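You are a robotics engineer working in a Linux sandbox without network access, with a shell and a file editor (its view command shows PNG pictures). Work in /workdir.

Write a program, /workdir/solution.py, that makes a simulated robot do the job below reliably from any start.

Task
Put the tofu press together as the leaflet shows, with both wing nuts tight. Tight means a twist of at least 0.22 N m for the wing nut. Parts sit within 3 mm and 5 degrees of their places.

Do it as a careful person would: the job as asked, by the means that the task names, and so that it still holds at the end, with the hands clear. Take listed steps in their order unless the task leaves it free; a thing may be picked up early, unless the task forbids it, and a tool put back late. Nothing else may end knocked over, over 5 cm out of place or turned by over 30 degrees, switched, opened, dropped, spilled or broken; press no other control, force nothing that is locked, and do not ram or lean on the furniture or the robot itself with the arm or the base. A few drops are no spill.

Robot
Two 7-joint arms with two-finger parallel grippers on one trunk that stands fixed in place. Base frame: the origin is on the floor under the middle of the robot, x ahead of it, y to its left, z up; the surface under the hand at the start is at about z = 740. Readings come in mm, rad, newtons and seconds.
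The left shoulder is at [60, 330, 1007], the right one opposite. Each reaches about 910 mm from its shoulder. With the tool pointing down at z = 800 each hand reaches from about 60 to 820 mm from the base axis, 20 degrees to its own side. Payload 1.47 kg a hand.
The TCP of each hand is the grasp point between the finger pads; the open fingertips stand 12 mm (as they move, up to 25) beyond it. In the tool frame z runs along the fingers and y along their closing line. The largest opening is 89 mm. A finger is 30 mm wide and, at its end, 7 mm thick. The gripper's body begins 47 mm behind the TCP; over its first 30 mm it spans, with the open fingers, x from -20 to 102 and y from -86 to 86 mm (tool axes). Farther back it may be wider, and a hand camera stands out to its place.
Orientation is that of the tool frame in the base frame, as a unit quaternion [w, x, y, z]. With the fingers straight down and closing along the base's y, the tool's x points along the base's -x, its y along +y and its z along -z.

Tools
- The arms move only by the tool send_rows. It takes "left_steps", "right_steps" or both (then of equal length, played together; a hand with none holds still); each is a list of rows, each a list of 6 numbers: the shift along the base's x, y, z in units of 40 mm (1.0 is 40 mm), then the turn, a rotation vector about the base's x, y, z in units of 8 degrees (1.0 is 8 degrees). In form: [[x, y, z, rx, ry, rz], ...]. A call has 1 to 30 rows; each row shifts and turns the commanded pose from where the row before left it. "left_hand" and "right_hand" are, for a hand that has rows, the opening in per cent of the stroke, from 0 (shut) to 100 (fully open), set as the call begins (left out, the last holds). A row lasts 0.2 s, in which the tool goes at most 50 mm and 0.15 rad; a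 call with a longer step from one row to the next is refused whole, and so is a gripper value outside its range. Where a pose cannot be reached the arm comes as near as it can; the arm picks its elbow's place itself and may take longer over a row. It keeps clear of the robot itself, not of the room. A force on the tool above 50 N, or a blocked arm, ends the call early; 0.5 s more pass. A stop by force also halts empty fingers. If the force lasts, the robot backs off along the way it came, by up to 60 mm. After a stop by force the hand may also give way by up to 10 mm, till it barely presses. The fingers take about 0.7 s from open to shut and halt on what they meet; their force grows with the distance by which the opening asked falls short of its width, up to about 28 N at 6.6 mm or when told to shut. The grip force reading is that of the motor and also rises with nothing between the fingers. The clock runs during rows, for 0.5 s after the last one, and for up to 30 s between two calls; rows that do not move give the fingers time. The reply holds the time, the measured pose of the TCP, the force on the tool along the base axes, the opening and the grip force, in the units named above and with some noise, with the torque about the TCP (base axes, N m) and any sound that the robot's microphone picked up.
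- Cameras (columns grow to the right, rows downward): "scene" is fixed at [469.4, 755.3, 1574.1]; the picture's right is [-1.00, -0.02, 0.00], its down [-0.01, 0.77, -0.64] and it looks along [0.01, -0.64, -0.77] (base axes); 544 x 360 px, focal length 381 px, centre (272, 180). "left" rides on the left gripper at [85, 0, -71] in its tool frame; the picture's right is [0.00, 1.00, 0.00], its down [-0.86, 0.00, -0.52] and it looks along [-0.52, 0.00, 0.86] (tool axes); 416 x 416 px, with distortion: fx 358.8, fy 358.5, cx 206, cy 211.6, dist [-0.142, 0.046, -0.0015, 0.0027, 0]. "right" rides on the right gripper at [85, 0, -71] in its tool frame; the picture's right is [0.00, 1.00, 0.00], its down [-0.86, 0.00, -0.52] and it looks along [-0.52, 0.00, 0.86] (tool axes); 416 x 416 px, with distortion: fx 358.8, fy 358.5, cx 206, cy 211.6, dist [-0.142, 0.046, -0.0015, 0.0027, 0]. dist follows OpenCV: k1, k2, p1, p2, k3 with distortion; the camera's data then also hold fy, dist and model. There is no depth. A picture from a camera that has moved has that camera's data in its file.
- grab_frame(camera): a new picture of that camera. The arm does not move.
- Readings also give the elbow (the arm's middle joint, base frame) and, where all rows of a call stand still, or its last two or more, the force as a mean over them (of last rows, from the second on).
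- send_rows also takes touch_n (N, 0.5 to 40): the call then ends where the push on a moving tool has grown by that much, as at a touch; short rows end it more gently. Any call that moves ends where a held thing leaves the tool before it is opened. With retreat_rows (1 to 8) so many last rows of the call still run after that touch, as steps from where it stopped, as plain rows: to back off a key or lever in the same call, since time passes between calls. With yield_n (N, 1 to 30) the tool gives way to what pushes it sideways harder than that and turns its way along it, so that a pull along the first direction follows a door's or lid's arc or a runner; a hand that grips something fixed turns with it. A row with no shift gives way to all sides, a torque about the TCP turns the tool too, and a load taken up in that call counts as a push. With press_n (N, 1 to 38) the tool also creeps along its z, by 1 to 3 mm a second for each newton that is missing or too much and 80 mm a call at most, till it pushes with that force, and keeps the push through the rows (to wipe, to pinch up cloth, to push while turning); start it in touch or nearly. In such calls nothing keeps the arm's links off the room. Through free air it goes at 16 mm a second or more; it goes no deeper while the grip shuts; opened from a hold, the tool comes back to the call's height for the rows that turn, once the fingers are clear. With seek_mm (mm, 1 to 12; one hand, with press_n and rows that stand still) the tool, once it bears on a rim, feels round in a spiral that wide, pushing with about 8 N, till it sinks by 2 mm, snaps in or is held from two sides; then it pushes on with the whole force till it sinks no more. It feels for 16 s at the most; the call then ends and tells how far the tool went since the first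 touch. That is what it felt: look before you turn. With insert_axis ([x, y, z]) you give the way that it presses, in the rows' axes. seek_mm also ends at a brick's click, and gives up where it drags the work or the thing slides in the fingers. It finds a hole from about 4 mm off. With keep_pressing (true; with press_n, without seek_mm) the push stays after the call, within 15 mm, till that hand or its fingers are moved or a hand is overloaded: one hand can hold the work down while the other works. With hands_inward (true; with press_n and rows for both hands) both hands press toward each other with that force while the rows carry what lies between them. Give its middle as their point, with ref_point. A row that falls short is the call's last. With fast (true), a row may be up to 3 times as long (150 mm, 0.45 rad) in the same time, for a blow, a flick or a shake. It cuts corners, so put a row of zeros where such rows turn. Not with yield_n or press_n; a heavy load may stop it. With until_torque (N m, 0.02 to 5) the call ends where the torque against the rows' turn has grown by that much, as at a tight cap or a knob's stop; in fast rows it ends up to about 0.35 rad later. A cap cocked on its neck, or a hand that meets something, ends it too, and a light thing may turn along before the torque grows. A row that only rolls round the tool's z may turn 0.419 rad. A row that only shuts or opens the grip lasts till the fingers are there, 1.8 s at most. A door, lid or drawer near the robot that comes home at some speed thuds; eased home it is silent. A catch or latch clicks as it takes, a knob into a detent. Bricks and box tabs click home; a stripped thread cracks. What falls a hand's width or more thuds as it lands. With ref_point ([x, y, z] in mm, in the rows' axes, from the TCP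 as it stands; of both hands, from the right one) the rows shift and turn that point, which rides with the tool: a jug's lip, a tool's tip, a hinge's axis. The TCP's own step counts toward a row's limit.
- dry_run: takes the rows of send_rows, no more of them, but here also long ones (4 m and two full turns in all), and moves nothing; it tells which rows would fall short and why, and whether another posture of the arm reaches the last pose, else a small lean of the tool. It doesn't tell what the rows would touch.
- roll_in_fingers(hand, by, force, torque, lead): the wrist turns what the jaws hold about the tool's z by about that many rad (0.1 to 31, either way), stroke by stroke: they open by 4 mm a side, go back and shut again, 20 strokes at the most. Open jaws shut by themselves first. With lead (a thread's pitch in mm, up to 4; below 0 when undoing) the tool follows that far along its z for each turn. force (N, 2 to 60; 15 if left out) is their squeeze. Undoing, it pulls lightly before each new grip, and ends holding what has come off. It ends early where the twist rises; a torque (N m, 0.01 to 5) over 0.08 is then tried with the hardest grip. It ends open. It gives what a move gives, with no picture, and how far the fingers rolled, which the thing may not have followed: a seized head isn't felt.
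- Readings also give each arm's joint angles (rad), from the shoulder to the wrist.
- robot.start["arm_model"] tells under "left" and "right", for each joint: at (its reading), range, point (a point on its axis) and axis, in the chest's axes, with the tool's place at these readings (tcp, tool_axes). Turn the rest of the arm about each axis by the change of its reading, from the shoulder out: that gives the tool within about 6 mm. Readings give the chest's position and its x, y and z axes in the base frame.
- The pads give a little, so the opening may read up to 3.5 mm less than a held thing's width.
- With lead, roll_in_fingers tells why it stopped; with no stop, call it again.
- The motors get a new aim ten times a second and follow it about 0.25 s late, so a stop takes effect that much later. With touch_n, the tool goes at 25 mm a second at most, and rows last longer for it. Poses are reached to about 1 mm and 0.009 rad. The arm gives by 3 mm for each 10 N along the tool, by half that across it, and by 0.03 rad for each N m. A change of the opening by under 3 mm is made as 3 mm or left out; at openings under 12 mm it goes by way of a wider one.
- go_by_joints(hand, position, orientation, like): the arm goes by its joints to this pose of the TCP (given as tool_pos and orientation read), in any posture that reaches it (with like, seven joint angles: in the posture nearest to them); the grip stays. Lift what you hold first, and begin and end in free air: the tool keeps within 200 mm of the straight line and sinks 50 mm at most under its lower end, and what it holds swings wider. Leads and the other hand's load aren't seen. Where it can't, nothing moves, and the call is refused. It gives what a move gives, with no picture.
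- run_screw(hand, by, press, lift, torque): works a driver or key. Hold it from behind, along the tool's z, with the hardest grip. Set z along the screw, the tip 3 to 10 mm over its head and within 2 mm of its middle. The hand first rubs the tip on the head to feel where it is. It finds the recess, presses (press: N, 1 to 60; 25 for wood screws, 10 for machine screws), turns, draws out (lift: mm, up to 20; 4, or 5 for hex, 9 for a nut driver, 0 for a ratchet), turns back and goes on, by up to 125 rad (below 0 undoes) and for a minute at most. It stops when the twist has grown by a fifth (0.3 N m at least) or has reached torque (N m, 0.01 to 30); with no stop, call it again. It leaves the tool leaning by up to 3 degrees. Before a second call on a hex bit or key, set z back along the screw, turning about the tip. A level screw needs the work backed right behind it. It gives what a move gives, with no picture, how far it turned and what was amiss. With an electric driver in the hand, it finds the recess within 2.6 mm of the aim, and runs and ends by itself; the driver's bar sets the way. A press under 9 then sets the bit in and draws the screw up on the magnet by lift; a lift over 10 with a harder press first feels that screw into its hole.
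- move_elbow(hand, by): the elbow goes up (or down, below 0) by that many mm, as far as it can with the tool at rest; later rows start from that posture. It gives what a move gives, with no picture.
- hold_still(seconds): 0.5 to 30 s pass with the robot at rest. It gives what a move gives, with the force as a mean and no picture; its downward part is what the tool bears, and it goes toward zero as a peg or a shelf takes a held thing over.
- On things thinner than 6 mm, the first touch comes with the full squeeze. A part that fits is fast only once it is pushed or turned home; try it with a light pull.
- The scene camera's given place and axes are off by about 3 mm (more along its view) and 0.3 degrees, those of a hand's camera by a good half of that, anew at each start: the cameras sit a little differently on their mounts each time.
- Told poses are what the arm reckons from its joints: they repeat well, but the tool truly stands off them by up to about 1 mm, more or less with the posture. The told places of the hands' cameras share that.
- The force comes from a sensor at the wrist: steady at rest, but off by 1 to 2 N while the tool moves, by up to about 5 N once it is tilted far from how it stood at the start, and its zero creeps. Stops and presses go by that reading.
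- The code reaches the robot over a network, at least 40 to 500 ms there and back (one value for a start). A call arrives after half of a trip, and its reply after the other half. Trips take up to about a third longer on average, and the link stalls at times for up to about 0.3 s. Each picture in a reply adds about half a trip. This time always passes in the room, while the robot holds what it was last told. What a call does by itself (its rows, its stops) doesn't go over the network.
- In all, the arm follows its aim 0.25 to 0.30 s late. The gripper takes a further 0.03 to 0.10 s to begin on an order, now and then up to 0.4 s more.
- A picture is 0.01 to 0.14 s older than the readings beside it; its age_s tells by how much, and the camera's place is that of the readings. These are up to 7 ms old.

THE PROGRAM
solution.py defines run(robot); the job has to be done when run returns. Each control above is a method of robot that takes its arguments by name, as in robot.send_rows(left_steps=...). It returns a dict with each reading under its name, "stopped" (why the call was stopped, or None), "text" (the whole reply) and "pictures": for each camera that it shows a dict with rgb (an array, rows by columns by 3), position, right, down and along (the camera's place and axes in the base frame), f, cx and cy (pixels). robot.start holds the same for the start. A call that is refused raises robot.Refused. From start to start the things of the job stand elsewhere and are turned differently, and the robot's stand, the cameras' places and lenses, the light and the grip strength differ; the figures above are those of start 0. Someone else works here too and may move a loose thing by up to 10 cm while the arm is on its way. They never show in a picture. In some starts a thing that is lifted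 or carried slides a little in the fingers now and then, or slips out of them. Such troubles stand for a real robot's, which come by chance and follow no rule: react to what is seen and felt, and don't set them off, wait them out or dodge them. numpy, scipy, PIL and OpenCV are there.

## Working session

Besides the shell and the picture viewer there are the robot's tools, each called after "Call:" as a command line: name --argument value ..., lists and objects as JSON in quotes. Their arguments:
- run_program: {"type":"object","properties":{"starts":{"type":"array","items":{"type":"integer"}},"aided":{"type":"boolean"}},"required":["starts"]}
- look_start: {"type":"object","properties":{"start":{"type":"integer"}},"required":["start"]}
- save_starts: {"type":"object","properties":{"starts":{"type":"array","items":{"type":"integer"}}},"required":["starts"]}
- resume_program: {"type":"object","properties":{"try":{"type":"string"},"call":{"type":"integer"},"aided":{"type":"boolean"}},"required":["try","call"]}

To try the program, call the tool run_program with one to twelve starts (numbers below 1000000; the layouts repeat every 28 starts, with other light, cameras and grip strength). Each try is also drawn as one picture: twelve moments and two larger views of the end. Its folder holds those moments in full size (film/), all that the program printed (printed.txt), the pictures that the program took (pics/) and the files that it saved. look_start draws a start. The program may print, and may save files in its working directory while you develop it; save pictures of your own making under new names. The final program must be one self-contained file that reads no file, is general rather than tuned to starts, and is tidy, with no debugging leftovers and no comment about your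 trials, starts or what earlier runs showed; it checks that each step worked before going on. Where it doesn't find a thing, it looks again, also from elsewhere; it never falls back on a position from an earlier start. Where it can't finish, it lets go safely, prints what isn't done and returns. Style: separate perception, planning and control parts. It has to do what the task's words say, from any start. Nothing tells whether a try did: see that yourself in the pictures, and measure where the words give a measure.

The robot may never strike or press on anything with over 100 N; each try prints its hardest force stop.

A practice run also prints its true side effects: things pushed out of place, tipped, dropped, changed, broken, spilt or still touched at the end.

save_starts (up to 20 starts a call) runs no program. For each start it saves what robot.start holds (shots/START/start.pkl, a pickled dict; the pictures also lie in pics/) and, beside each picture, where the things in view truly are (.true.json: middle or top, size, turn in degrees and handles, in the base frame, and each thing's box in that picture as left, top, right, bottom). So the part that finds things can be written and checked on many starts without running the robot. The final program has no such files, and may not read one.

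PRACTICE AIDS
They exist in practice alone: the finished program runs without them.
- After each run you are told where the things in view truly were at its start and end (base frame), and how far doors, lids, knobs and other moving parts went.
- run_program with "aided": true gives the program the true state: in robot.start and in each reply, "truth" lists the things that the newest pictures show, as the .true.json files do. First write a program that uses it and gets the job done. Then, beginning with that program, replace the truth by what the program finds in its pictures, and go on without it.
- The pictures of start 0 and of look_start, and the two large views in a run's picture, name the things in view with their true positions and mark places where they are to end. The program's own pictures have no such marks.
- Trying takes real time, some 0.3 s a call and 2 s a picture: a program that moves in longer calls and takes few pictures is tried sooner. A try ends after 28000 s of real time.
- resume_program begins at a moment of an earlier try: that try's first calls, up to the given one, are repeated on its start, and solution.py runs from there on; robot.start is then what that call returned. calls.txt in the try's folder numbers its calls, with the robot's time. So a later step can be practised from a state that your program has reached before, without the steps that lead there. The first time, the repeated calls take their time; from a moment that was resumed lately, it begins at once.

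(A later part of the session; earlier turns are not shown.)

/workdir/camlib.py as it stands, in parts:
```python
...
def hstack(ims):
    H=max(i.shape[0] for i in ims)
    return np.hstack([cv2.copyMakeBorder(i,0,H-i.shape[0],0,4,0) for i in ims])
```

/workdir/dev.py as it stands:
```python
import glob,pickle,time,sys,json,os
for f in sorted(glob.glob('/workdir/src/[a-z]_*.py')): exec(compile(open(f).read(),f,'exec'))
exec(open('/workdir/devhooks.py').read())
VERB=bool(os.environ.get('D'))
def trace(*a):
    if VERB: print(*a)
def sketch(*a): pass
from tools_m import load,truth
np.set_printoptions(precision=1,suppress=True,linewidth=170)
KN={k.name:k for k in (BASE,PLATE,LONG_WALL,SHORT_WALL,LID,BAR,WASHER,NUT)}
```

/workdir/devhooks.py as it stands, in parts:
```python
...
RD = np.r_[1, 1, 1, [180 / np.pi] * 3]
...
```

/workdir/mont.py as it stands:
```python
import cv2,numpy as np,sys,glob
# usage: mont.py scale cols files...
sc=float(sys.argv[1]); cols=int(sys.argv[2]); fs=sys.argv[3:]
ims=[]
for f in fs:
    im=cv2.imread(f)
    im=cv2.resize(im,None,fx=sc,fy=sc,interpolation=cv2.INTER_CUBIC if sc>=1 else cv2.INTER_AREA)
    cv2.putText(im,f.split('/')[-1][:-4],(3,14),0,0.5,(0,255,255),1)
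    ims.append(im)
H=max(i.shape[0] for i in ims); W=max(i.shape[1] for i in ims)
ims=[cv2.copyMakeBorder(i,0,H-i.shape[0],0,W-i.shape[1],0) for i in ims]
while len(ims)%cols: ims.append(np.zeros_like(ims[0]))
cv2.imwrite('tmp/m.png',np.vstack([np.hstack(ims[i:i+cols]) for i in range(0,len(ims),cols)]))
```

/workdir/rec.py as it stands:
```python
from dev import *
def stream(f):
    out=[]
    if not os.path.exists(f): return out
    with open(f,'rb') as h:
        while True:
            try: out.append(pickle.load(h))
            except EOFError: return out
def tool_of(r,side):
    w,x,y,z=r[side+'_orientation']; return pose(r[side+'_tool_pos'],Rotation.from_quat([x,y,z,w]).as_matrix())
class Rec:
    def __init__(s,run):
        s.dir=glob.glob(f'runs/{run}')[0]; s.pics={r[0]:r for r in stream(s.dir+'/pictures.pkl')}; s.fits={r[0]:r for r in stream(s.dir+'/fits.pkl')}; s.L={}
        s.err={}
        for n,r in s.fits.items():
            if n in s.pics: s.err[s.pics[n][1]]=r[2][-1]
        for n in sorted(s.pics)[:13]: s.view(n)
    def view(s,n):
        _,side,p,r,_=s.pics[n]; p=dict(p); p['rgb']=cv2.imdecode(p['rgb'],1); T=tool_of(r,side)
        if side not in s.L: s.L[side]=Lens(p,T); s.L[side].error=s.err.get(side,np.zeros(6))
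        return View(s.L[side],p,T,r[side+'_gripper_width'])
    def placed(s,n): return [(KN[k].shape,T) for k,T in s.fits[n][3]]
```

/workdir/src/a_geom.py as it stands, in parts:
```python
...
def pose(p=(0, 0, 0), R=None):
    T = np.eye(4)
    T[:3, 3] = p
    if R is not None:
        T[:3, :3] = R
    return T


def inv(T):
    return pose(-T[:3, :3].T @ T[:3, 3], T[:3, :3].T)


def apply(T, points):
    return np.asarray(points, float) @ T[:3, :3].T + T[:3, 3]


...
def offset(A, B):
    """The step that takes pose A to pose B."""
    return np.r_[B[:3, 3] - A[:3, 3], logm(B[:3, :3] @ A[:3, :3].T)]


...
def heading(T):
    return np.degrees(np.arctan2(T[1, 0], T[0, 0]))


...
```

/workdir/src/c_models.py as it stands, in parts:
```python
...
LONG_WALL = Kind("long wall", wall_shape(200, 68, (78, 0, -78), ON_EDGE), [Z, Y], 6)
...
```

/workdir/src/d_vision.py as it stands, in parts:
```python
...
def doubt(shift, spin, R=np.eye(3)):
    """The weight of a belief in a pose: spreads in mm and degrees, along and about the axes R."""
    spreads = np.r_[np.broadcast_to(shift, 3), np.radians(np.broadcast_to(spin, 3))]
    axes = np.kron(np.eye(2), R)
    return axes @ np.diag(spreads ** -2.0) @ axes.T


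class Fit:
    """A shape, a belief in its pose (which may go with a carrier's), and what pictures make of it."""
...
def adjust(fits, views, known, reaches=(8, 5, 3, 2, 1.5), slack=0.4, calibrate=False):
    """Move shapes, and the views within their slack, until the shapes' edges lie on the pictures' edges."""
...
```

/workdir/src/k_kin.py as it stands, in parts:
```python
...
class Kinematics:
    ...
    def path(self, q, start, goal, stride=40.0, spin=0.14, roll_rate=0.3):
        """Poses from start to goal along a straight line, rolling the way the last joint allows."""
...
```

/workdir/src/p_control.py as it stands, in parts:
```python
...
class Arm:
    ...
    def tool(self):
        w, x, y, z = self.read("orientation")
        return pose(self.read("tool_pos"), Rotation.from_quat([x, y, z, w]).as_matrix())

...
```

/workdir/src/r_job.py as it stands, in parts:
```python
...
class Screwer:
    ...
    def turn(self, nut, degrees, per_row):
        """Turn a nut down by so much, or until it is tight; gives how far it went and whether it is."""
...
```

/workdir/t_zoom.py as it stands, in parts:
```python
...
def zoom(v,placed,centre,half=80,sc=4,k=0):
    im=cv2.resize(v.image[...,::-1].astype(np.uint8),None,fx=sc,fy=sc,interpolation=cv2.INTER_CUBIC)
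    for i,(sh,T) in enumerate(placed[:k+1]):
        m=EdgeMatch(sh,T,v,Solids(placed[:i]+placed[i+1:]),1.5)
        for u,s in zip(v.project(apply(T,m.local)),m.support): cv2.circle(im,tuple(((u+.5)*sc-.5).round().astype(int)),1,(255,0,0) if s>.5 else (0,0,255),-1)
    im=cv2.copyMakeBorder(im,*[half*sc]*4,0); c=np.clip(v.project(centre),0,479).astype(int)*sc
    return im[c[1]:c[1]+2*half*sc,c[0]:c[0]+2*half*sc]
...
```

Call:
resume_program --try "012_start3" --call 51

```text
start 3: the program crashed; ended at 1375 s after 613 calls; force stops 0; side effects: none; picture: runs/014_start3/film.png
truly, at the start (base frame, mm): drain plate middle [505.0, 245.0, 765.0], turned -90.0 degrees; long wall middle [595.0, 245.0, 788.0], turned -90.0 degrees; long wall middle [675.0, 245.0, 788.0], turned -90.0 degrees; short wall middle [525.0, -295.0, 780.0], turned -90.0 degrees; short wall middle [600.0, -295.0, 780.0], turned -90.0 degrees; short wall middle [675.0, -295.0, 780.0], turned -90.0 degrees; pressing lid middle [473.0, -444.0, 791.0], turned -11.0 degrees; pressing lid middle [687.0, -440.0, 791.0], turned 103.0 degrees; press bar middle [675.0, -50.0, 763.0], turned -90.0 degrees; nylon washer middle [397.0, -60.0, 758.0], turned 174.0 degrees; nylon washer middle [411.0, 124.0, 758.0], turned 34.0 degrees; wing nut middle [596.0, -417.0, 762.0], turned 45.0 degrees; wing nut middle [455.0, -350.0, 765.0], turned -90.0 degrees; press base middle [550.0, -50.0, 823.0], turned -90.0 degrees; tofu press board middle [550.0, -50.0, 753.0], turned -90.0 degrees
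truly, at the end (base frame, mm): drain plate middle [551.0, -53.0, 780.0], turned -90.0 degrees; long wall middle [516.0, -54.0, 802.0], turned 90.0 degrees; long wall middle [586.0, -53.0, 802.0], turned 90.0 degrees; short wall middle [551.0, 25.0, 810.0], turned -180.0 degrees; short wall middle [551.0, -131.0, 810.0], turned 0.0 degrees; short wall middle [551.0, -53.0, 810.0], turned -180.0 degrees; pressing lid middle [551.0, -91.0, 821.0], turned 90.0 degrees; pressing lid middle [551.0, -15.0, 821.0], turned -90.0 degrees; press bar middle [551.0, -54.0, 867.0], turned 90.0 degrees; nylon washer middle [551.0, -179.0, 880.0], turned -92.0 degrees; nylon washer middle [551.0, 71.0, 880.0], turned 78.0 degrees; wing nut middle [598.0, -416.0, 762.0], turned 45.0 degrees; wing nut middle [551.0, -179.0, 902.0], turned 151.0 degrees; press base middle [551.0, -54.0, 823.0], turned -90.0 degrees; tofu press board middle [550.0, -50.0, 753.0], turned -90.0 degrees; tofu press leaflet middle [891.0, -281.0, 873.0], turned -98.0 degrees
Trying again: the long wall is not on its seat.
Trying another viewpoint: the right hand was stopped 4 mm and 20 degrees from its aim
Trying again: the right hand was stopped 16 mm and 95 degrees from its aim.
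Trying again: the fingers missed the wings.
Trying again: the right hand was stopped 27 mm and 180 degrees from its aim.
Trying again: the wing nut is not on its rod.
Traceback (most recent call last):
  File "solution.py", line 2452, in run
    def run(robot): _run(_Proxy(robot))
                    ~~~~^^^^^^^^^^^^^^^
  File "solution.py", line 2371, in run
    job.do()
    ~~~~~~^^
  File "solution.py", line 2349, in do
    self.persist(self.run_down, max(self.scene.seated(), key=lambda part: part.pose[2, 3]))
    ~~~~~~~~~~~~^^^^^^^^^^^^^^^^^^^^^^^^^^^^^^^^^^^^^^^^^^^^^^^^^^^^^^^^^^^^^^^^^^^^^^^^^^^
  File "solution.py", line 2301, in persist
    if step(*arguments):
       ~~~~^^^^^^^^^^^^
  File "solution.py", line 2330, in run_down
    above = nut.on_base[2, 3] - nut.seat.pose[2, 3] - 1.2
                                ^^^^^^^^^^^^^
AttributeError: 'NoneType' object has no attribute 'pose'
```

```bash
cd /workdir && cut -c1-190 runs/014_start3/trace.txt | grep -v "review\|found" | head -100
```

```text
51 long wall SEAT left cost 2.2 [594.7 243.3 787.7] tilt 0.17 lean 0.17 0.05 w 10 skew 0 firm True to [514.1 -51.4 801.8] 0.05
55    confirm [-0.2 -0.1 0.1 -0.1 0.2 0.0] q 0.82 p 0.75 n 166
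57    at part [0.3 -0.9 0.2 0.3 -0.2 0.1] False
58    gripped 9.9 10 (0.20 -0.10 0.20)
63    held q 0.64 84 [1.1 0.4 -0.0 0.2 -0.0 0.2] slid 0.74 [1.5 0.4 -0.7 0.2 -0.5 0.2]
63    press q 0.82 [-0.2 -0.1 -0.1 0.1 -0.0 0.0]
65    held q 0.77 84 [-0.1 0.1 0.1 -0.1 -0.2 -0.1] slid 0.78 [0.0 0.1 0.5 -0.1 0.1 -0.1]
65    press q 0.80 [-0.0 -0.1 0.0 -0.1 0.0 -0.0]
67       above [-4.5 -2.0 19.7] [4.9 4.3 -0.3] [0.2 0.1 -0.6] [0.0 0.0 0.0]
68       touch [-3.8 -2.5 9.7] [5.0 3.8 -0.2] [0.2 -0.2 0.3] [0.7 0.1 0.2]
69       follow [-3.9 0.9 5.9] [5.3 4.3 -0.2] [0.4 -0.1 -0.6] [-0.3 -0.1 0.0]
70       follow [-4.1 0.3 5.1] [-0.0 4.3 -0.2] [0.1 1.5 -0.8] [0.0 -0.6 -0.5]
71       end [1.6 0.0 4.9] [-0.0 4.5 -0.2] [-0.8 0.3 -0.3] [0.1 -0.5 -0.1]
72       follow [2.0 0.5 3.4] [0.2 1.6 -0.2] [-1.7 0.6 0.2] [-0.2 -0.4 0.3]
73       follow [1.9 0.1 1.8] [-0.2 0.4 -0.1] [-1.0 0.1 3.1] [2.1 -0.5 0.3]
73    left 2.4 [0.1 -2.1 -2.4 0.4 0.2 0.1]
77    held q 0.74 82 [0.0 -0.2 0.0 -0.1 -0.3 -0.1] slid 0.76 [-0.1 -0.2 0.5 -0.1 -0.4 -0.1]
77    press q 0.82 [0.2 0.0 -0.1 0.1 -0.0 0.0]
79    held q 0.78 83 [0.3 0.3 0.1 0.2 -0.2 0.1] slid 0.79 [0.4 0.3 0.4 0.2 -0.0 0.1]
79    press q 0.81 [-0.2 0.0 -0.0 -0.0 0.0 -0.0]
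80       above [-4.5 -1.9 20.5] [4.7 3.9 0.1] [0.0 0.0 -0.4] [0.2 -0.1 -0.1]
81       touch [-3.6 -2.3 9.8] [4.8 3.5 0.2] [0.3 -0.5 0.4] [0.7 -0.3 0.1]
82       follow [-4.7 2.2 6.8] [4.8 4.7 0.3] [-0.4 0.4 3.2] [-3.1 -0.8 0.5]
83       follow [-5.7 0.4 6.0] [-0.1 4.6 0.1] [-0.3 0.0 3.8] [-3.6 -0.3 -0.1]
87    held q 0.11 83 [-0.3 0.0 -0.0 0.0 0.1 0.0] slid 0.22 [4.6 -0.0 -3.2 -0.1 -2.0 -0.1]
87    press q 0.83 [0.2 0.7 -0.2 -0.0 -0.0 -0.1]
90    held q 0.20 78 [0.2 -0.0 -0.0 0.0 -0.0 -0.1] slid 0.39 [4.5 0.0 -0.7 -0.1 -0.4 0.0]
90    press q 0.81 [0.0 0.0 0.4 -0.0 0.0 -0.0]
92    held q 0.38 74 [-0.1 0.1 -0.1 0.1 -0.1 0.1] slid 0.33 [0.7 0.1 3.3 0.0 0.8 0.1]
92    press q 0.80 [-0.3 0.1 0.1 0.0 -0.0 0.0]
93       above [-4.0 -2.7 19.6] [5.1 4.3 -0.0] [0.2 -0.1 -0.6] [0.0 -0.1 0.0]
94       touch [-4.3 -2.5 3.1] [5.1 4.3 -0.0] [0.1 -0.1 -0.3] [0.2 -0.2 0.0]
95       follow [-3.9 1.0 0.9] [5.0 3.9 -0.2] [0.3 -0.6 -0.7] [0.3 0.2 -0.4]
96       follow [-4.3 -0.0 -0.1] [-0.1 3.8 -0.0] [0.2 0.1 -0.6] [0.3 -0.4 0.3]
97       end [3.3 0.0 -0.9] [-0.1 3.8 -0.0] [-0.0 -0.2 -0.5] [0.2 -0.4 0.1]
98       follow [2.9 1.2 0.1] [-0.1 1.7 -0.1] [2.8 -1.5 6.0] [-3.9 0.2 -0.6]
99       follow [2.4 0.5 -3.4] [-0.2 0.8 0.1] [1.9 -0.8 4.7] [-3.8 0.6 -0.8]
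99    left -2.1 [-0.5 -2.8 2.1 0.8 0.2 -0.1]
104    press q 0.85 [0.2 -0.5 -0.0 -0.0 0.0 0.1]
104    seated? q 0.47 394 [0.6 0.5 1.4 -0.0 -2.5 0.1]
108    press q 0.81 [-0.0 -0.0 0.1 0.0 -0.0 -0.0]
108    seated? q 0.42 674 [1.3 0.1 3.2 0.3 -2.4 0.1]
114    guess long wall [514.0 -50.0 805.0] q 0.38 p 0.79 n 801
114 TROUBLE the long wall is not on its seat
116 long wall SEAT right cost 1.9 [514.0 -38.9 806.2] tilt 2.5 lean 2.5 0.03 w 10 skew 0 firm True to [514.0 -51.3 801.9] 0.03
120    confirm [1.7 0.5 3.4 -1.3 0.4 0.0] q 0.67 p 0.78 n 168
123    at part [-0.1 -0.7 -0.2 0.1 0.2 0.1] False
124    gripped 9.9 10 (0.10 -0.10 0.30)
127    held q 0.48 81 [-0.1 0.3 0.0 0.2 0.0 0.6] slid 0.73 [0.4 0.6 3.7 0.7 1.1 0.2]
127    press q 0.85 [1.7 1.4 -0.3 -0.1 0.0 -0.0]
130    held q 0.77 99 [0.1 0.1 -0.2 -0.1 0.2 -0.3] slid 0.78 [0.1 0.1 -0.4 -0.1 0.2 -0.3]
130    press q 0.83 [-0.0 -0.3 0.3 0.0 0.0 0.0]
132       above [-4.2 -2.7 20.0] [5.2 4.4 0.4] [0.1 0.5 -0.5] [0.2 0.5 0.1]
133       touch [-3.0 -2.2 7.1] [5.0 3.5 0.4] [-0.1 0.4 -0.1] [-0.6 0.5 0.0]
134       follow [-3.9 0.0 3.2] [5.4 4.2 0.0] [-0.5 -2.1 0.1] [0.0 2.2 -1.5]
135       follow [-3.6 -0.1 2.5] [0.4 4.0 0.2] [0.1 1.1 -0.5] [-0.3 0.4 0.7]
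136       end [0.0 -0.2 2.3] [0.3 4.0 0.0] [-1.5 -0.0 -0.5] [0.2 0.3 -0.1]
137       follow [0.5 -0.3 0.5] [0.2 1.0 0.1] [-0.7 0.4 -0.7] [0.8 0.4 0.1]
138       follow [0.5 0.3 -0.9] [-0.1 0.5 0.2] [-0.3 -0.0 0.4] [-1.2 0.3 -0.4]
138    left -0.07 [0.0 0.8 0.1 -0.5 0.1 -0.2]
143    press q 0.90 [0.0 -0.0 -0.3 -0.0 0.1 0.0]
143    seated? q 0.86 427 [-0.7 -0.1 -0.1 0.0 0.0 -0.0]
143 long wall SEAT left cost 3.5 [674.7 243.3 787.7] tilt 0.17 lean 0.17 0.08 w 10 skew 0 firm True to [585.7 -50.3 801.6] 0.08
147    confirm [-0.3 -0.3 0.1 -0.2 0.2 -0.0] q 0.81 p 0.62 n 166
149    at part [-0.0 -0.4 -0.4 -0.1 0.0 0.2] False
150    gripped 9.9 10 (0.10 0.10 0.20)
155    held q 0.64 83 [1.5 0.4 0.1 0.2 -0.2 0.2] slid 0.70 [1.9 0.4 -0.2 0.2 -0.2 0.2]
155    press q 0.79 [-1.6 -1.0 0.1 0.0 -0.0 0.0]
157    held q 0.68 86 [0.3 0.2 -0.1 0.0 -0.2 -0.1] slid 0.69 [0.3 0.2 -0.3 0.0 -0.3 -0.1]
157    press q 0.76 [-0.1 0.5 -0.0 0.0 -0.0 -0.0]
159       above [-3.7 -2.0 19.7] [5.2 4.0 0.6] [-0.2 0.3 -0.6] [0.6 -0.4 0.1]
160       touch [-3.6 -2.4 8.1] [5.2 3.8 0.6] [-0.2 0.3 0.3] [1.0 -0.5 0.1]
161       follow [-4.0 0.0 5.2] [5.2 4.0 0.2] [0.0 -1.9 0.3] [1.6 -1.7 -1.9]
162       follow [-3.8 -0.3 3.8] [-0.1 3.9 0.4] [0.2 0.4 -0.8] [0.0 0.1 0.0]
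163       end [0.4 -0.2 3.9] [0.1 4.0 0.4] [-1.0 -0.0 -0.8] [-0.4 -0.6 -0.4]
164       follow [0.5 -0.2 2.4] [-0.2 1.0 0.1] [-1.2 0.6 -0.2] [-0.5 -0.1 -0.5]
165       follow [0.7 -0.4 0.8] [0.2 -0.3 0.1] [-1.1 0.1 2.8] [2.8 0.0 -0.2]
165    left 0.35 [-0.5 -0.6 -0.4 -0.3 0.2 -0.1]
170    press q 0.73 [0.0 -0.6 0.1 -0.0 0.1 0.0]
170    seated? q 0.83 436 [0.7 -0.4 0.1 -0.2 0.0 0.1]
170 short wall SEAT right cost 2.7 [674.9 -295.8 779.5] tilt 0.17 lean 0.17 0.04 w 10 skew 0 firm True to [549.0 -51.4 809.9] 0.04
174    confirm [0.5 0.1 0.1 -0.1 0.2 0.0] q 0.89 p 0.85 n 119
176    at part [0.0 -0.4 0.1 -0.1 -0.0 0.1] False
177    gripped 9.9 10 (0.50 0.20 0.00)
181    held q 0.58 77 [0.4 0.1 0.0 0.1 0.0 0.0] slid 0.57 [0.6 0.1 -0.0 0.1 -0.1 0.0]
181    press q 0.74 [1.5 1.1 -0.1 -0.1 0.0 0.1]
183    held q 0.74 77 [0.2 -0.0 -0.0 0.1 -0.1 -0.0] slid 0.75 [-0.2 -0.0 0.3 0.0 -0.4 0.0]
183    press q 0.71 [0.1 0.3 0.2 0.0 -0.0 -0.1]
185    left -0.27 [0.1 0.1 0.3 0.4 -0.2 0.1]
190    press q 0.76 [-0.1 -0.4 -0.3 -0.0 -0.0 -0.0]
190    seated? q 0.81 262 [-0.0 -0.3 -0.1 0.0 -0.2 -0.1]
196 short wall SEAT right cost 14.7 [525.9 -297.5 779.4] tilt 0.44 lean 30.1 30.0 w 10 skew 0 firm True to [550.6 27.6 809.5] 0.08
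199    confirm [-0.3 2.5 0.3 -0.1 0.5 -0.1] q 0.76 p 0.67 n 119
201    at part [-0.1 0.1 -0.0 0.0 0.2 -0.2] False
202    gripped 9.9 10 (0.80 -0.40 0.70)
207    held q 0.60 74 [-0.6 -0.3 -0.1 -0.1 0.0 0.0] slid 0.64 [-1.2 -0.3 0.4 -0.2 0.0 0.0]
207    press q 0.69 [0.3 -0.1 -0.1 0.1 0.0 0.1]
209    held q 0.63 75 [0.0 -0.0 0.0 0.0 0.0 0.1] slid 0.67 [-0.5 -0.0 0.6 0.1 -0.0 0.1]
209    press q 0.63 [0.0 0.3 -0.1 -0.0 -0.0 -0.1]
215    left 0.30 [-0.1 -0.4 -0.3 0.1 0.1 -0.1]
```

```bash
cd /workdir && cut -c1-190 runs/014_start3/trace.txt | grep -v "review\|found\|press q" | sed -n '/^215 /,$p' | grep -v "at part\|confirm" | head -120
```

```text
215    left 0.30 [-0.1 -0.4 -0.3 0.1 0.1 -0.1]
220    seated? q 0.89 268 [0.5 0.0 0.1 -0.0 -0.0 0.2]
220 short wall SEAT right cost 17.2 [600.9 -297.0 779.5] tilt 0.92 lean 30.1 30.1 w 10 skew 0 firm True to [550.7 -128.6 809.8] 0.11
228    gripped 9.9 10 (0.50 -0.80 0.40)
232    held q 0.67 70 [-0.2 0.3 0.1 -0.0 -0.4 0.2] slid 0.66 [-0.3 0.3 0.2 -0.0 -0.4 0.2]
234    held q 0.70 73 [0.3 0.2 -0.0 -0.0 -0.0 -0.1] slid 0.71 [0.3 0.2 -0.0 -0.0 -0.0 -0.1]
238    left -0.26 [0.3 -0.0 0.3 0.0 -0.1 0.1]
243    seated? q 0.84 269 [0.1 -0.2 -0.0 0.2 -0.0 -0.0]
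243 pressing lid SEAT right cost 1.2 [472.8 -444.8 790.8] tilt 0.09 lean 0.09 0.07 w 20 skew 0 firm True to [550.7 -89.3 821.0] 0.07
249    gripped 20.0 20 (0.20 0.10 0.60)
252    held q 0.61 159 [-1.3 0.6 -0.1 -0.0 -0.1 0.1] slid 0.63 [-0.4 0.4 -1.3 -0.3 -2.5 0.1]
254    held q 0.50 143 [-0.2 0.1 -0.0 -0.0 0.0 0.0] slid 0.57 [0.8 0.1 -1.4 0.0 -2.4 0.0]
260    left -0.01 [-0.1 -0.1 0.0 -0.1 0.4 0.3]
265    seated? q 0.67 232 [0.4 0.0 -0.3 0.1 -0.0 0.0]
265 pressing lid SEAT right cost 3.3 [686.8 -440.9 790.8] tilt 0.13 lean 0.13 0.08 w 20 skew 0 firm True to [550.6 -11.4 820.7] 0.08
273    gripped 20.0 20 (0.70 -0.10 0.30)
277    held q 0.64 159 [-0.9 0.6 -0.0 -0.3 -0.3 0.2] slid 0.58 [0.7 0.1 -2.0 -0.3 -4.1 0.1]
279    held q 0.57 160 [0.2 -0.0 -0.2 0.0 0.1 -0.1] slid 0.59 [0.5 -0.0 -0.6 0.0 -0.4 -0.1]
282    left 0.09 [-0.5 -1.0 -0.1 0.1 0.0 -0.1]
287    seated? q 0.69 251 [0.5 -0.4 -0.1 0.2 -0.1 0.3]
287 press bar SEAT right cost 6.4 [674.0 -51.7 762.6] tilt 0.24 lean 0.24 0.11 w 30 skew 0 firm True to [550.7 -50.0 866.6] 0.11
293    gripped 30.0 30 (0.50 -0.30 0.20)
297    held q 0.74 68 [-0.4 0.5 -0.0 0.1 0.0 -0.0] slid 0.73 [-0.4 0.5 -0.3 0.1 -0.1 -0.0]
299    held q 0.73 68 [-0.4 0.1 -0.0 0.0 -0.2 0.1] slid 0.75 [-0.9 0.1 -0.2 0.0 -0.3 0.1]
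305    left 0.91 [0.0 0.2 -0.9 0.4 0.0 0.0]
310    seated? q 0.83 346 [-0.0 0.2 -0.2 -0.3 0.1 0.1]
322    inspect nylon washer [397.5 -60.5 757.7] ((0 0.81 0.79) (0 0.81 0.78) (0 0.81 0.78) (25 0.39 0.69))
335    inspect nylon washer [411.8 123.4 757.6] ((0 0.76 0.71) (0 0.77 0.71) (20 0.41 0.66) (24 0.38 0.58))
335 nylon washer SEAT right cost 11.2 [397.5 -60.5 757.7] tilt 0.03 lean 0.03 0.12 w 24.5 skew 0 firm True to [550.9 -175.2 879.8] 0.12
341    gripped 23.7 24.5 (-0.30 0.00 0.60)
344    held q 0.45 45 [-0.9 0.1 -0.1 -0.0 -0.0 -0.0] slid 0.53 [-3.9 0.2 3.0 0.0 -2.2 -0.1]
347    held q 0.50 46 [-0.4 0.1 -0.1 -0.0 -0.2 -0.0] slid 0.53 [-0.9 0.1 0.3 0.0 -1.8 0.4]
353    left 13.8 [-0.5 -0.2 -13.8 0.3 -0.1 0.2]
354    sought 13.4 [-0.2 -6.9 -13.4 0.4 0.4 0.2] (0.60 0.60 6.9)
359    held q 0.38 45 [0.5 0.0 0.1 -0.0 -0.1 -0.0] slid 0.59 [0.4 0.1 -0.1 0.1 -4.8 1.0]
362    held q 0.61 45 [-0.3 0.1 -0.1 0.0 -0.1 0.0] slid 0.60 [-0.3 0.1 -0.1 -0.0 -0.1 0.9]
368    left 13.7 [-0.2 0.6 -13.7 0.3 0.1 -0.1]
369    STOP stopped in row 3 (right hand): it sank and bears again, or is held from two sides; the commanded pose is now the measured one
369    sought -7.8 [-0.1 2.8 7.8 0.0 0.7 0.1] (-0.10 -0.10 1.7)
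373    seated? q 0.77 60 [0.8 0.5 0.2 -0.3 0.6 -0.0]
373 nylon washer SEAT left cost 11.7 [411.8 123.4 757.6] tilt 0.03 lean 0.03 0.10 w 24.5 skew 0 firm True to [550.8 74.5 879.1] 0.10
381    gripped 23.2 24.5 (0.20 -0.10 -0.30)
384    held q 0.32 45 [-1.5 0.1 -0.2 0.0 0.0 -0.0] slid 0.47 [-5.2 0.2 3.2 0.0 -3.7 0.6]
387    held q 0.58 45 [0.2 0.1 0.0 -0.0 -0.0 -0.0] slid 0.58 [0.5 0.1 -0.3 -0.0 0.0 -0.3]
389    left 13.5 [-0.6 0.5 -13.5 0.2 0.0 -0.3]
390    sought 13.4 [-0.0 0.4 -13.4 0.5 0.4 -0.3] (2.3 -1.7 7.3)
395    held q 0.52 45 [0.2 0.1 0.0 -0.0 -0.1 -0.0] slid 0.56 [0.9 0.2 -0.7 0.0 -0.2 0.3]
397    held q 0.58 44 [0.1 0.1 -0.0 -0.0 -0.1 -0.0] slid 0.60 [0.8 0.1 -0.7 0.0 0.4 -0.3]
403    left 13.5 [-0.8 -0.1 -13.5 -0.1 -0.1 0.1]
404    STOP stopped in row 3 (left hand): it sank and bears again, or is held from two sides; the commanded pose is now the measured one
404    sought -7.5 [2.6 0.0 7.5 1.8 -0.8 0.2] (0.00 -0.90 0.50)
408    seated? q 0.62 56 [0.7 -2.3 -0.8 0.2 0.4 0.0]
417    inspect wing nut [455.3 -350.5 764.7] ((0 0.76 0.74) (0 0.76 0.74) (12 0.50 0.64) (0 0.76 0.74))
425    inspect wing nut [598.0 -416.1 761.4] ((91 0.74 0.40) (90 0.75 0.41) (71 0.37 0.24) (63 0.32 0.26))
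425 wing nut SEAT right cost 5.4 [455.3 -350.5 764.7] tilt 0.07 lean 0.07 0.07 w 15.5 skew 0 firm True to [548.3 -176.3 894.8] 0.07
431    gripped 16.0 15.5 (0.00 0.10 0.30)
434    held q 0.70 137 [-0.6 -0.5 -0.0 -0.1 -0.0 0.2] slid 0.72 [-1.1 -0.5 1.1 -0.1 -4.2 0.3]
436    held q 0.69 143 [-0.0 -0.4 0.0 -0.1 -0.1 0.1] slid 0.70 [-1.3 -0.4 1.9 -0.0 -2.4 0.1]
442    left 6.9 [0.2 0.4 -6.9 0.1 0.1 0.0]
443    turned 6.6 (-1.4 -5.9 -0.10) 0.02
445    pulled True 8.0 (0.00 -2.7 -4.6)
448    seated? q 0.66 165 [0.2 0.7 7.8 0.8 0.1 59.7]
449 TROUBLE the right hand was stopped 16 mm and 95 degrees from its aim
454    seated? q 0.75 189 [-0.2 -0.3 7.3 0.6 0.7 60.0]
459    stroke 60.8 False 0 False (-0.40 0.30 2.8) -0.03 42.0
463    stroke 60.8 False 0 False (0.10 -0.30 0.10) -0.01 42.0
467    stroke 60.8 False 0 False (0.00 -0.20 0.00) -0.01 42.0
471    stroke 60.8 False 0 False (0.10 -0.20 0.20) 0.00 42.0
475    stroke 60.8 False 0 False (0.10 -0.20 0.00) -0.01 42.0
479    stroke 60.8 False 0 False (0.00 -0.30 0.20) -0.01 42.0
483    stroke 60.8 False 0 False (0.00 -0.20 0.20) -0.01 42.0
487    stroke 60.8 False 0 False (0.00 -0.20 0.10) -0.01 42.0
491    stroke 60.8 False 0 False (-0.10 -0.20 0.10) -0.01 42.0
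495    stroke 60.8 False 0 False (0.00 -0.20 0.00) -0.01 42.0
499    stroke 60.7 False 0 False (0.30 -0.10 2.4) -0.01 42.0
503    stroke 60.7 False 0 False (0.50 -0.20 0.20) -0.01 42.0
507    stroke 60.7 False 0 False (0.50 -0.30 0.10) 0.00 42.0
511    stroke 60.7 False 0 False (0.50 -0.20 0.20) -0.01 42.0
515    stroke 60.7 False 0 False (0.40 -0.20 0.20) -0.01 42.0
519    stroke 60.7 False 0 False (0.40 -0.20 0.10) -0.01 42.0
523    stroke 60.7 False 0 False (0.30 -0.30 0.20) -0.01 42.0
527    stroke 60.7 False 0 False (0.40 -0.30 0.10) 0.00 42.0
531    stroke 60.7 False 0 False (0.40 -0.30 0.20) 0.01 42.0
535    stroke 60.7 False 0 False (0.40 0.00 0.20) -0.02 42.0
539    stroke 60.6 False 0 False (0.30 -0.40 2.7) -0.04 42.0
543    stroke 60.7 False 0 False (-1.3 2.3 0.00) -0.04 42.0
547    stroke 60.8 False 0 False (0.10 0.10 0.20) -0.04 42.0
551    stroke 60.6 False 0 False (0.50 -0.20 0.30) -0.04 42.0
555    stroke 60.5 False 0 False (0.20 -0.20 0.30) -0.04 42.0
559    stroke 60.5 False 0 False (0.00 0.30 2.3) 0.03 42.0
563    stroke 60.5 False 0 False (0.00 0.00 0.00) -0.02 42.0
567    stroke 60.5 False 0 False (0.00 0.00 -0.10) -0.02 42.0
571    stroke 60.4 False 0 False (0.00 0.00 -0.10) -0.03 42.0
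575    stroke 60.4 False 0 False (0.00 0.00 -0.30) -0.02 42.0
579    stroke 60.9 False 0 False (0.10 0.10 0.10) -0.02 42.0
583    stroke 60.8 False 0 False (0.20 0.50 -0.10) -0.03 42.0
587    stroke 60.9 False 0 False (0.20 -0.20 0.10) -0.01 42.0
591    stroke 60.9 False 0 False (0.10 -0.40 0.20) -0.01 42.0
595    stroke 60.9 False 0 False (0.20 -0.30 0.20) 0.00 42.0
599    stroke 60.9 False 0 False (0.30 -0.30 0.20) -0.01 42.0
603    stroke 60.8 False 0 False (0.00 -0.30 0.20) -0.01 42.0
607    stroke 60.8 False 0 False (0.00 -0.30 0.10) -0.01 42.0
611    stroke 60.8 False 0 False (0.10 -0.20 0.10) -0.01 42.0
615    stroke 60.8 False 0 False (0.00 -0.40 0.20) -0.01 42.0
619    stroke 60.8 False 0 False (0.00 -0.30 -0.20) 0.00 41.6
623    stroke 60.8 False 0 False (-0.10 -0.30 -0.20) 0.00 41.6
627    stroke 60.8 False 0 False (-0.20 -0.30 -0.40) 0.00 42.0
631    stroke 60.8 False 0 False (0.00 -0.50 -0.20) -0.01 42.0
635    stroke 60.8 False 0 False (0.00 -0.10 2.9) -0.03 41.2
639    stroke 60.7 False 0 False (0.00 -0.30 0.10) 0.00 41.6
643    stroke 60.7 False 0 False (0.10 -0.30 0.00) -0.01 41.6
646    STOP stopped in row 3 (right hand): the held thing left the tool; the commanded pose is now the measured one
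646 TROUBLE the fingers missed the wings
650 TROUBLE the right hand was stopped 27 mm and 180 degrees from its aim
654    seated? q 0.25 200 [0.1 -0.4 16.9 0.2 -0.1 36.5]
659    seated? q 0.31 390 [-0.1 -0.2 16.5 0.4 0.2 36.6]
662    seated? q 0.27 589 [0.0 -0.2 16.4 0.3 0.2 36.5]
662 TROUBLE the wing nut is not on its rod
```

```bash
cd /workdir && python - <<'E'
from rec import *
L=stream('runs/014_start3/log.pkl')
for n,c,arg,r in L:
    if 436<=n<=464:
        s='right'
        rows=np.array(arg.get(s+'_steps',[[0]*6])); T=tool_of(r,s)
        print(n,c[:4],len(rows),'rz %.0f'%(rows[:,5].sum()*8),T[:3,3].round(),'hd %.0f'%heading(T),np.array(r[s+'_joint angles']).round(2).tolist(),np.round(r[s+'_elbow']),(r['stopped'] or '')[:90], [l for l in r['text'].split('\n') if not l.startswith(('left','right','time','chest'))][:2])
E
python mont.py 0.5 3 runs/014_start3/k0079_align.jpg runs/014_start3/k0087_align.jpg runs/014_start3/k0092_align.jpg runs/014_start3/k0344_align.jpg runs/014_start3/k0384_align.jpg runs/014_start3/k0436_align.jpg
```

```text
437 send 3 rz -0 [ 550. -175.  921.] hd -60 [0.4, 0.19, -0.1, 1.94, 0.02, 1.01, 1.34] [ 161. -293. 1285.]  []
438 send 2 rz -0 [ 550. -176.  922.] hd -60 [0.4, 0.19, -0.1, 1.94, 0.02, 1.01, 1.34] [ 160. -293. 1285.]  []
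439 send 2 rz -0 [ 550. -177.  922.] hd -60 [0.4, 0.18, -0.1, 1.95, 0.02, 1.0, 1.34] [ 159. -294. 1285.]  []
440 send 2 rz 0 [ 550. -176.  921.] hd -60 [0.4, 0.19, -0.1, 1.95, 0.02, 1.0, 1.34] [ 160. -293. 1285.]  []
441 send 2 rz 0 [ 549. -177.  922.] hd -60 [0.4, 0.18, -0.1, 1.95, 0.02, 1.0, 1.34] [ 159. -294. 1285.]  []
442 send 8 rz 0 [ 550. -176.  918.] hd -60 [0.4, 0.19, -0.1, 1.96, 0.02, 0.99, 1.34] [ 160. -293. 1285.] stopped in row 4 (right hand): the force on the tool changed by as much as was asked; the  ["stopped in row 4 (right hand): the force on the tool changed by as much as was asked; the commanded pose now lies on the row's line, as far along as the tool got"]
443 send 21 rz -191 [ 549. -179.  917.] hd 155 [1.39, 1.44, -1.88, 1.84, 1.35, 1.83, 3.08] [ 160.  -55. 1062.]  []
444 send 2 rz 0 [ 549. -178.  917.] hd 156 [1.35, 1.56, -1.96, 1.83, 1.44, 1.95, 3.06] [ 172.  -55. 1031.]  []
445 send 9 rz 0 [ 550. -178.  919.] hd 156 [1.35, 1.55, -1.96, 1.82, 1.44, 1.95, 3.06] [ 172.  -55. 1032.] stopped in row 8 (right hand): the force on the tool changed by as much as was asked; the  ["stopped in row 8 (right hand): the force on the tool changed by as much as was asked; the commanded pose now lies on the row's line, as far along as the tool got"]
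446 send 3 rz 0 [ 549. -178.  918.] hd 156 [1.35, 1.55, -1.96, 1.82, 1.44, 1.95, 3.06] [ 172.  -55. 1032.]  []
447 send 10 rz 0 [ 550. -176.  966.] hd 156 [1.28, 1.52, -2.07, 1.74, 1.42, 2.06, 3.06] [ 187.  -63. 1045.]  []
449 send 17 rz -96 [ 550. -176.  965.] hd 155 [1.24, 1.61, -2.14, 1.74, 1.5, 2.14, 3.06] [ 197.  -66. 1025.]  []
450 send 1 rz 0 [ 550. -176.  965.] hd 155 [1.24, 1.61, -2.14, 1.74, 1.5, 2.14, 3.06] [ 197.  -66. 1025.]  []
451 send 3 rz 0 [ 550. -176.  965.] hd 155 [1.24, 1.61, -2.14, 1.74, 1.5, 2.14, 3.06] [ 197.  -66. 1025.]  []
452 send 30 rz 241 [ 550. -179.  950.] hd 36 [1.32, 1.53, -2.03, 1.79, 1.42, 2.0, -1.14] [ 178.  -59. 1042.]  []
453 send 4 rz 24 [ 550. -179.  949.] hd 60 [1.33, 1.51, -2.0, 1.79, 1.4, 1.98, -1.56] [ 175.  -59. 1048.]  []
455 send 2 rz -0 [ 550. -179.  949.] hd 60 [1.33, 1.51, -2.0, 1.79, 1.4, 1.98, -1.55] [ 176.  -59. 1048.]  []
456 send 6 rz 0 [ 551. -179.  923.] hd 60 [1.35, 1.55, -1.97, 1.83, 1.44, 1.95, -1.56] [ 172.  -56. 1033.]  []
457 send 11 rz 180 [ 552. -179.  924.] hd -121 [-0.75, 1.55, 1.97, 1.82, -1.44, 1.95, -3.06] [ 307. -494. 1034.]  []
458 send 3 rz 0 [ 551. -178.  924.] hd -121 [-0.75, 1.55, 1.97, 1.82, -1.44, 1.95, -3.06] [ 307. -493. 1034.]  []
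459 send 5 rz 61 [ 551. -178.  924.] hd -121 [-0.71, 1.63, 2.04, 1.82, -1.51, 2.04, -3.06] [ 314. -486. 1012.]  []
460 send 3 rz 0 [ 551. -178.  924.] hd -121 [-0.71, 1.63, 2.04, 1.82, -1.51, 2.04, -3.06] [ 314. -486. 1012.]  []
461 send 11 rz 180 [ 551. -178.  924.] hd -121 [-0.71, 1.63, 2.04, 1.82, -1.51, 2.04, -3.06] [ 314. -486. 1012.]  []
462 send 3 rz 0 [ 551. -178.  924.] hd -121 [-0.71, 1.63, 2.04, 1.82, -1.51, 2.04, -3.06] [ 314. -486. 1012.]  []
463 send 5 rz 61 [ 551. -178.  924.] hd -121 [-0.71, 1.63, 2.04, 1.82, -1.51, 2.04, -3.06] [ 314. -486. 1012.]  []
464 send 3 rz 0 [ 551. -178.  924.] hd -121 [-0.71, 1.63, 2.04, 1.82, -1.51, 2.04, -3.06] [ 314. -486. 1012.]  []
```

View /workdir/tmp/m.png

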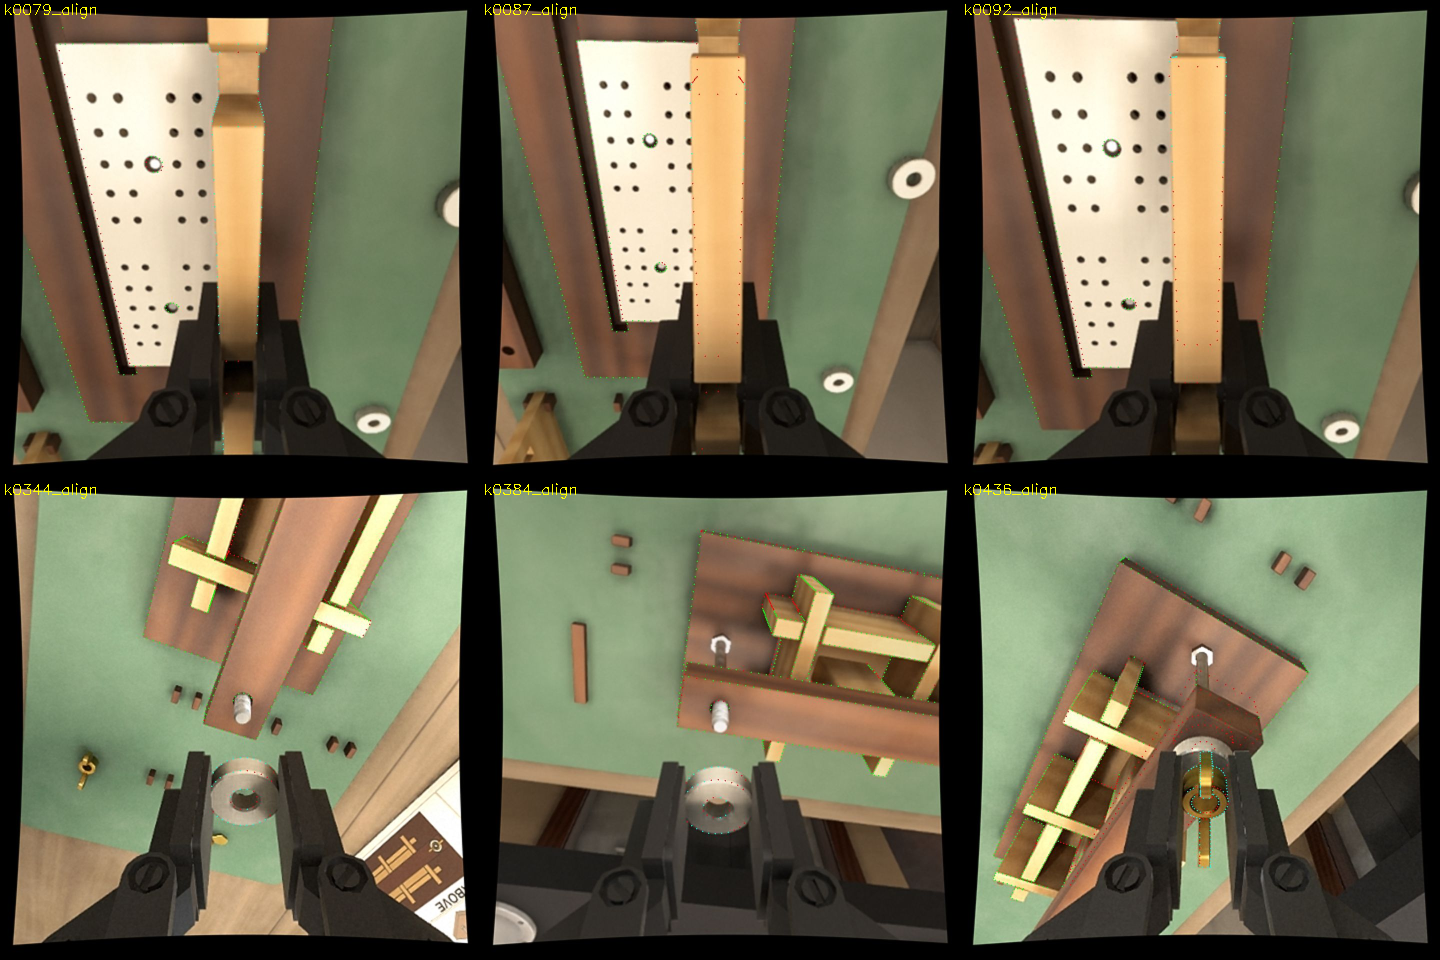

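```bash
cd /workdir && cat > t_log.py <<'E'
import sys
from rec import *
L=stream(glob.glob('runs/'+sys.argv[1])[0]+'/log.pkl')
for n,c,arg,r in L:
    if int(sys.argv[2])<=n<=int(sys.argv[3]):
        s='left' if 'left_steps' in arg or arg.get('hand')=='left' else 'right'
        rows=np.array(arg.get(s+'_steps',[[0]*6])); T=tool_of(r,s)
        print(n,s[0],len(rows),(rows.sum(0)*[40,40,40,8,8,8]).round(1).tolist(),'->',T[:3,3].round(1).tolist(),'F',r[s+'_ft_force'],'T',r[s+'_ft_torque'],'w',r[s+'_gripper_width'],r[s+'_finger_force'],'t%.1f'%r['time'],(r['stopped'] or '')[11:60], {k:v for k,v in arg.items() if 'steps' not in k})
E
python t_log.py 014_start3 66 92; python t_zoom.py 2>&1 | tail -1; cat t_zoom.py
```

```text
66 l 4 [3.1, 1.0, 3.2, -4.4, 5.2, -0.3] -> [517.6, -50.2, 860.2] F [-0.1, 0.2, -0.6] T [0.0, -0.01, 0.0] w 9.9 27.9 t173.6  {'touch_n': 6}
67 l 2 [0.0, 0.2, -0.3, 0.2, 0.1, 0.1] -> [517.7, -50.0, 859.9] F [0.1, 0.2, -0.6] T [0.0, 0.0, 0.0] w 9.9 28.5 t174.8  {'touch_n': 6}
68 l 16 [0.0, 0.0, -17.0, 0.0, 0.0, 0.0] -> [517.6, -49.9, 849.1] F [-0.2, 0.2, 0.3] T [0.07, 0.01, 0.02] w 9.9 27.2 t178.1 row 13 (left hand): the force on the tool changed {'touch_n': 2.5}
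69 l 9 [4.0, -0.0, -3.0, 0.0, 0.0, 0.0] -> [521.5, -49.4, 846.1] F [-0.1, 0.4, -0.6] T [-0.03, -0.01, 0.0] w 9.9 27.4 t180.8  {'touch_n': 12}
70 l 12 [-7.2, -0.0, -1.1, -0.0, -5.0, 0.3] -> [514.4, -49.6, 845.1] F [1.5, 0.1, -0.8] T [0.0, -0.06, -0.05] w 9.9 27.0 t183.9  {'touch_n': 12}
71 l 16 [0.0, 7.0, -0.0, 0.0, 0.0, 0.0] -> [514.1, -43.7, 845.2] F [0.3, -0.8, -0.3] T [0.01, -0.05, -0.01] w 9.9 27.9 t188.4 row 16 (left hand): the force on the tool changed {'touch_n': 2.5}
72 l 12 [-0.0, -3.0, -7.0, 3.0, -0.0, 0.0] -> [514.9, -46.9, 838.8] F [0.6, -1.7, 0.2] T [-0.02, -0.04, 0.03] w 9.9 27.5 t191.6  {'touch_n': 12}
73 l 8 [-0.0, -1.2, -4.7, 1.0, -0.0, -0.0] -> [514.2, -48.4, 835.1] F [0.1, -1.0, 3.1] T [0.21, -0.05, 0.03] w 9.9 27.6 t193.9  {'touch_n': 6}
74 l 5 [0.0, 0.0, 18.0, 0.0, 0.0, 0.0] -> [514.4, -48.4, 852.1] F [-0.2, 0.1, -0.6] T [0.0, -0.03, -0.01] w 9.9 28.3 t195.7  {'touch_n': 20}
75 l 5 [0.0, 0.0, 18.0, 0.0, 0.0, 0.0] -> [514.4, -48.4, 870.0] F [-0.3, 0.1, -0.6] T [0.0, -0.05, 0.0] w 9.9 27.9 t197.4  {'touch_n': 20}
76 l 2 [0.1, -2.3, 23.7, 0.4, -0.1, 0.2] -> [513.8, -51.0, 893.8] F [0.0, 0.1, -0.8] T [-0.01, -0.01, -0.01] w 9.9 28.0 t198.7  {}
78 l 9 [0.6, 0.4, -37.1, -0.0, -0.1, 0.1] -> [514.6, -50.4, 856.5] F [0.0, -0.1, -0.3] T [0.03, 0.0, 0.0] w 9.9 27.5 t201.8  {'touch_n': 6}
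80 l 4 [3.2, 1.1, 3.1, -4.3, 5.1, 0.0] -> [518.5, -49.9, 860.0] F [0.0, 0.0, -0.4] T [0.02, -0.01, -0.01] w 9.9 27.9 t203.9  {'touch_n': 6}
81 l 16 [0.0, 0.0, -17.0, 0.0, 0.0, 0.0] -> [518.5, -49.5, 848.6] F [-0.5, 0.3, 0.4] T [0.07, -0.03, 0.01] w 9.9 27.5 t207.2 row 13 (left hand): the force on the tool changed {'touch_n': 2.5}
82 l 9 [4.0, -0.0, -3.0, 0.0, 0.0, 0.0] -> [523.2, -49.2, 847.5] F [0.4, -0.4, 3.2] T [-0.31, -0.08, 0.05] w 9.9 27.8 t209.7  {'touch_n': 12}
83 l 12 [-7.2, 0.0, -1.1, -0.0, -5.0, 0.3] -> [514.9, -50.3, 846.4] F [0.0, -0.3, 3.8] T [-0.36, -0.03, -0.01] w 9.9 28.1 t212.9  {'touch_n': 12}
84 l 5 [0.0, 0.0, 18.0, 0.0, 0.0, 0.0] -> [514.6, -49.7, 862.3] F [-0.2, 0.1, -0.5] T [0.01, -0.04, 0.0] w 9.9 27.8 t214.7  {'touch_n': 20}
85 l 5 [0.0, 0.0, 18.0, 0.0, 0.0, 0.0] -> [514.6, -49.9, 880.4] F [-0.2, 0.2, -0.7] T [-0.01, -0.04, 0.0] w 9.9 27.7 t216.5  {'touch_n': 20}
86 l 2 [0.0, -0.2, 13.4, 3.9, -0.0, -0.1] -> [514.3, -49.6, 894.6] F [-0.2, 0.1, -0.4] T [0.01, -0.02, -0.01] w 9.9 28.3 t217.6  {}
88 l 3 [0.4, 5.8, -4.6, -2.1, 0.0, -0.3] -> [514.7, -43.6, 889.7] F [-0.1, 0.1, -0.5] T [0.02, -0.02, 0.0] w 9.9 27.5 t219.7  {'touch_n': 6}
89 l 9 [-0.0, -0.2, -36.7, 0.2, -0.0, 0.2] -> [514.8, -43.8, 852.7] F [0.0, 0.1, -0.5] T [0.01, 0.0, 0.0] w 9.9 27.9 t222.2  {'touch_n': 6}
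91 l 2 [-0.1, 4.6, -0.3, -0.2, -0.1, -0.3] -> [514.9, -39.0, 852.3] F [-0.1, 0.2, -0.5] T [-0.01, -0.02, -0.01] w 9.9 27.5 t224.1  {'touch_n': 6}
IndexError: list index out of range
from rec import *
def zoom(v,placed,centre,half=80,sc=4,k=0):
    im=cv2.resize(v.image[...,::-1].astype(np.uint8),None,fx=sc,fy=sc,interpolation=cv2.INTER_CUBIC)
    for i,(sh,T) in enumerate(placed[:k+1]):
        m=EdgeMatch(sh,T,v,Solids(placed[:i]+placed[i+1:]),1.5)
        for u,s in zip(v.project(apply(T,m.local)),m.support): cv2.circle(im,tuple(((u+.5)*sc-.5).round().astype(int)),1,(255,0,0) if s>.5 else (0,0,255),-1)
    im=cv2.copyMakeBorder(im,*[half*sc]*4,0); c=np.clip(v.project(centre),0,479).astype(int)*sc
    return im[c[1]:c[1]+2*half*sc,c[0]:c[0]+2*half*sc]
if __name__=='__main__':
    R=Rec(sys.argv[1]); half=int(sys.argv[2]); ims=[]
    for n in map(int,sys.argv[3:]):
        P=R.placed(n); ims.append(zoom(R.view(n),P,P[0][1][:3,3],half,max(1,320//half)))
    cv2.imwrite('tmp/m.png',np.hstack(ims))
```

```bash
cd /workdir && cat > tmp/t.py <<'E'
import sys; sys.path.insert(0,'.')
from rec import *
from t_zoom import zoom
R=Rec('014_start3'); v0=R.view(79); H=inv(v0.tool)@R.placed(79)[0][1]
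print(H)
ims=[]
for n in (87,92):
    v=R.view(n); out=[]
    for dx,dz,tip in itertools.product(range(-18,19,6),range(-18,13,6),range(-24,25,6)):
        T=v.tool@pose([dx,0,15+dz],turn(Y,tip))@pose([0,0,-15])@H
        f=adjust([Fit(LONG_WALL.shape,T,doubt((4,.3,4),(.4,6,.4),v.tool[:3,:3]))],[v],[],(6,3,1.5),0.01)
        out.append((f.quality,f.count,offset(H,inv(v.tool)@f.pose)*RD,f.pose))
    out.sort(key=lambda o:-o[0]*min(o[1],80))
    for o in out[:4]: print(n,'%.2f'%o[0],o[1],o[2])
    ims.append(zoom(v,[(LONG_WALL.shape,out[0][3])],apply(v.tool,[30,0,10]),240,1))
cv2.imwrite('tmp/m.png',np.hstack(ims))
E
python tmp/t.py
```

```text
[[ 1.   0.   0.   0.8]
 [ 0.  -1.   0.   0.7]
 [ 0.  -0.  -1.  31.1]
 [ 0.   0.   0.   1. ]]
87 0.76 69 [  4.3  -0.  -22.6  -0.1 -19.2  -0.1]
87 0.75 69 [  4.2  -0.  -22.2  -0.1 -18.7  -0.1]
87 0.71 69 [  4.4  -0.  -22.4  -0.1 -19.6  -0.1]
87 0.61 74 [  4.2  -0.1 -21.7  -0.1 -17.2   0. ]
92 0.73 71 [  4.3   0.1 -22.8   0.1 -19.   -0.1]
92 0.72 69 [  4.3   0.1 -22.5   0.1 -18.6  -0.1]
92 0.70 69 [  4.6   0.2 -22.4  -0.  -19.3  -0.1]
92 0.61 76 [  3.8   0.1 -21.9   0.1 -17.3  -0.1]
```

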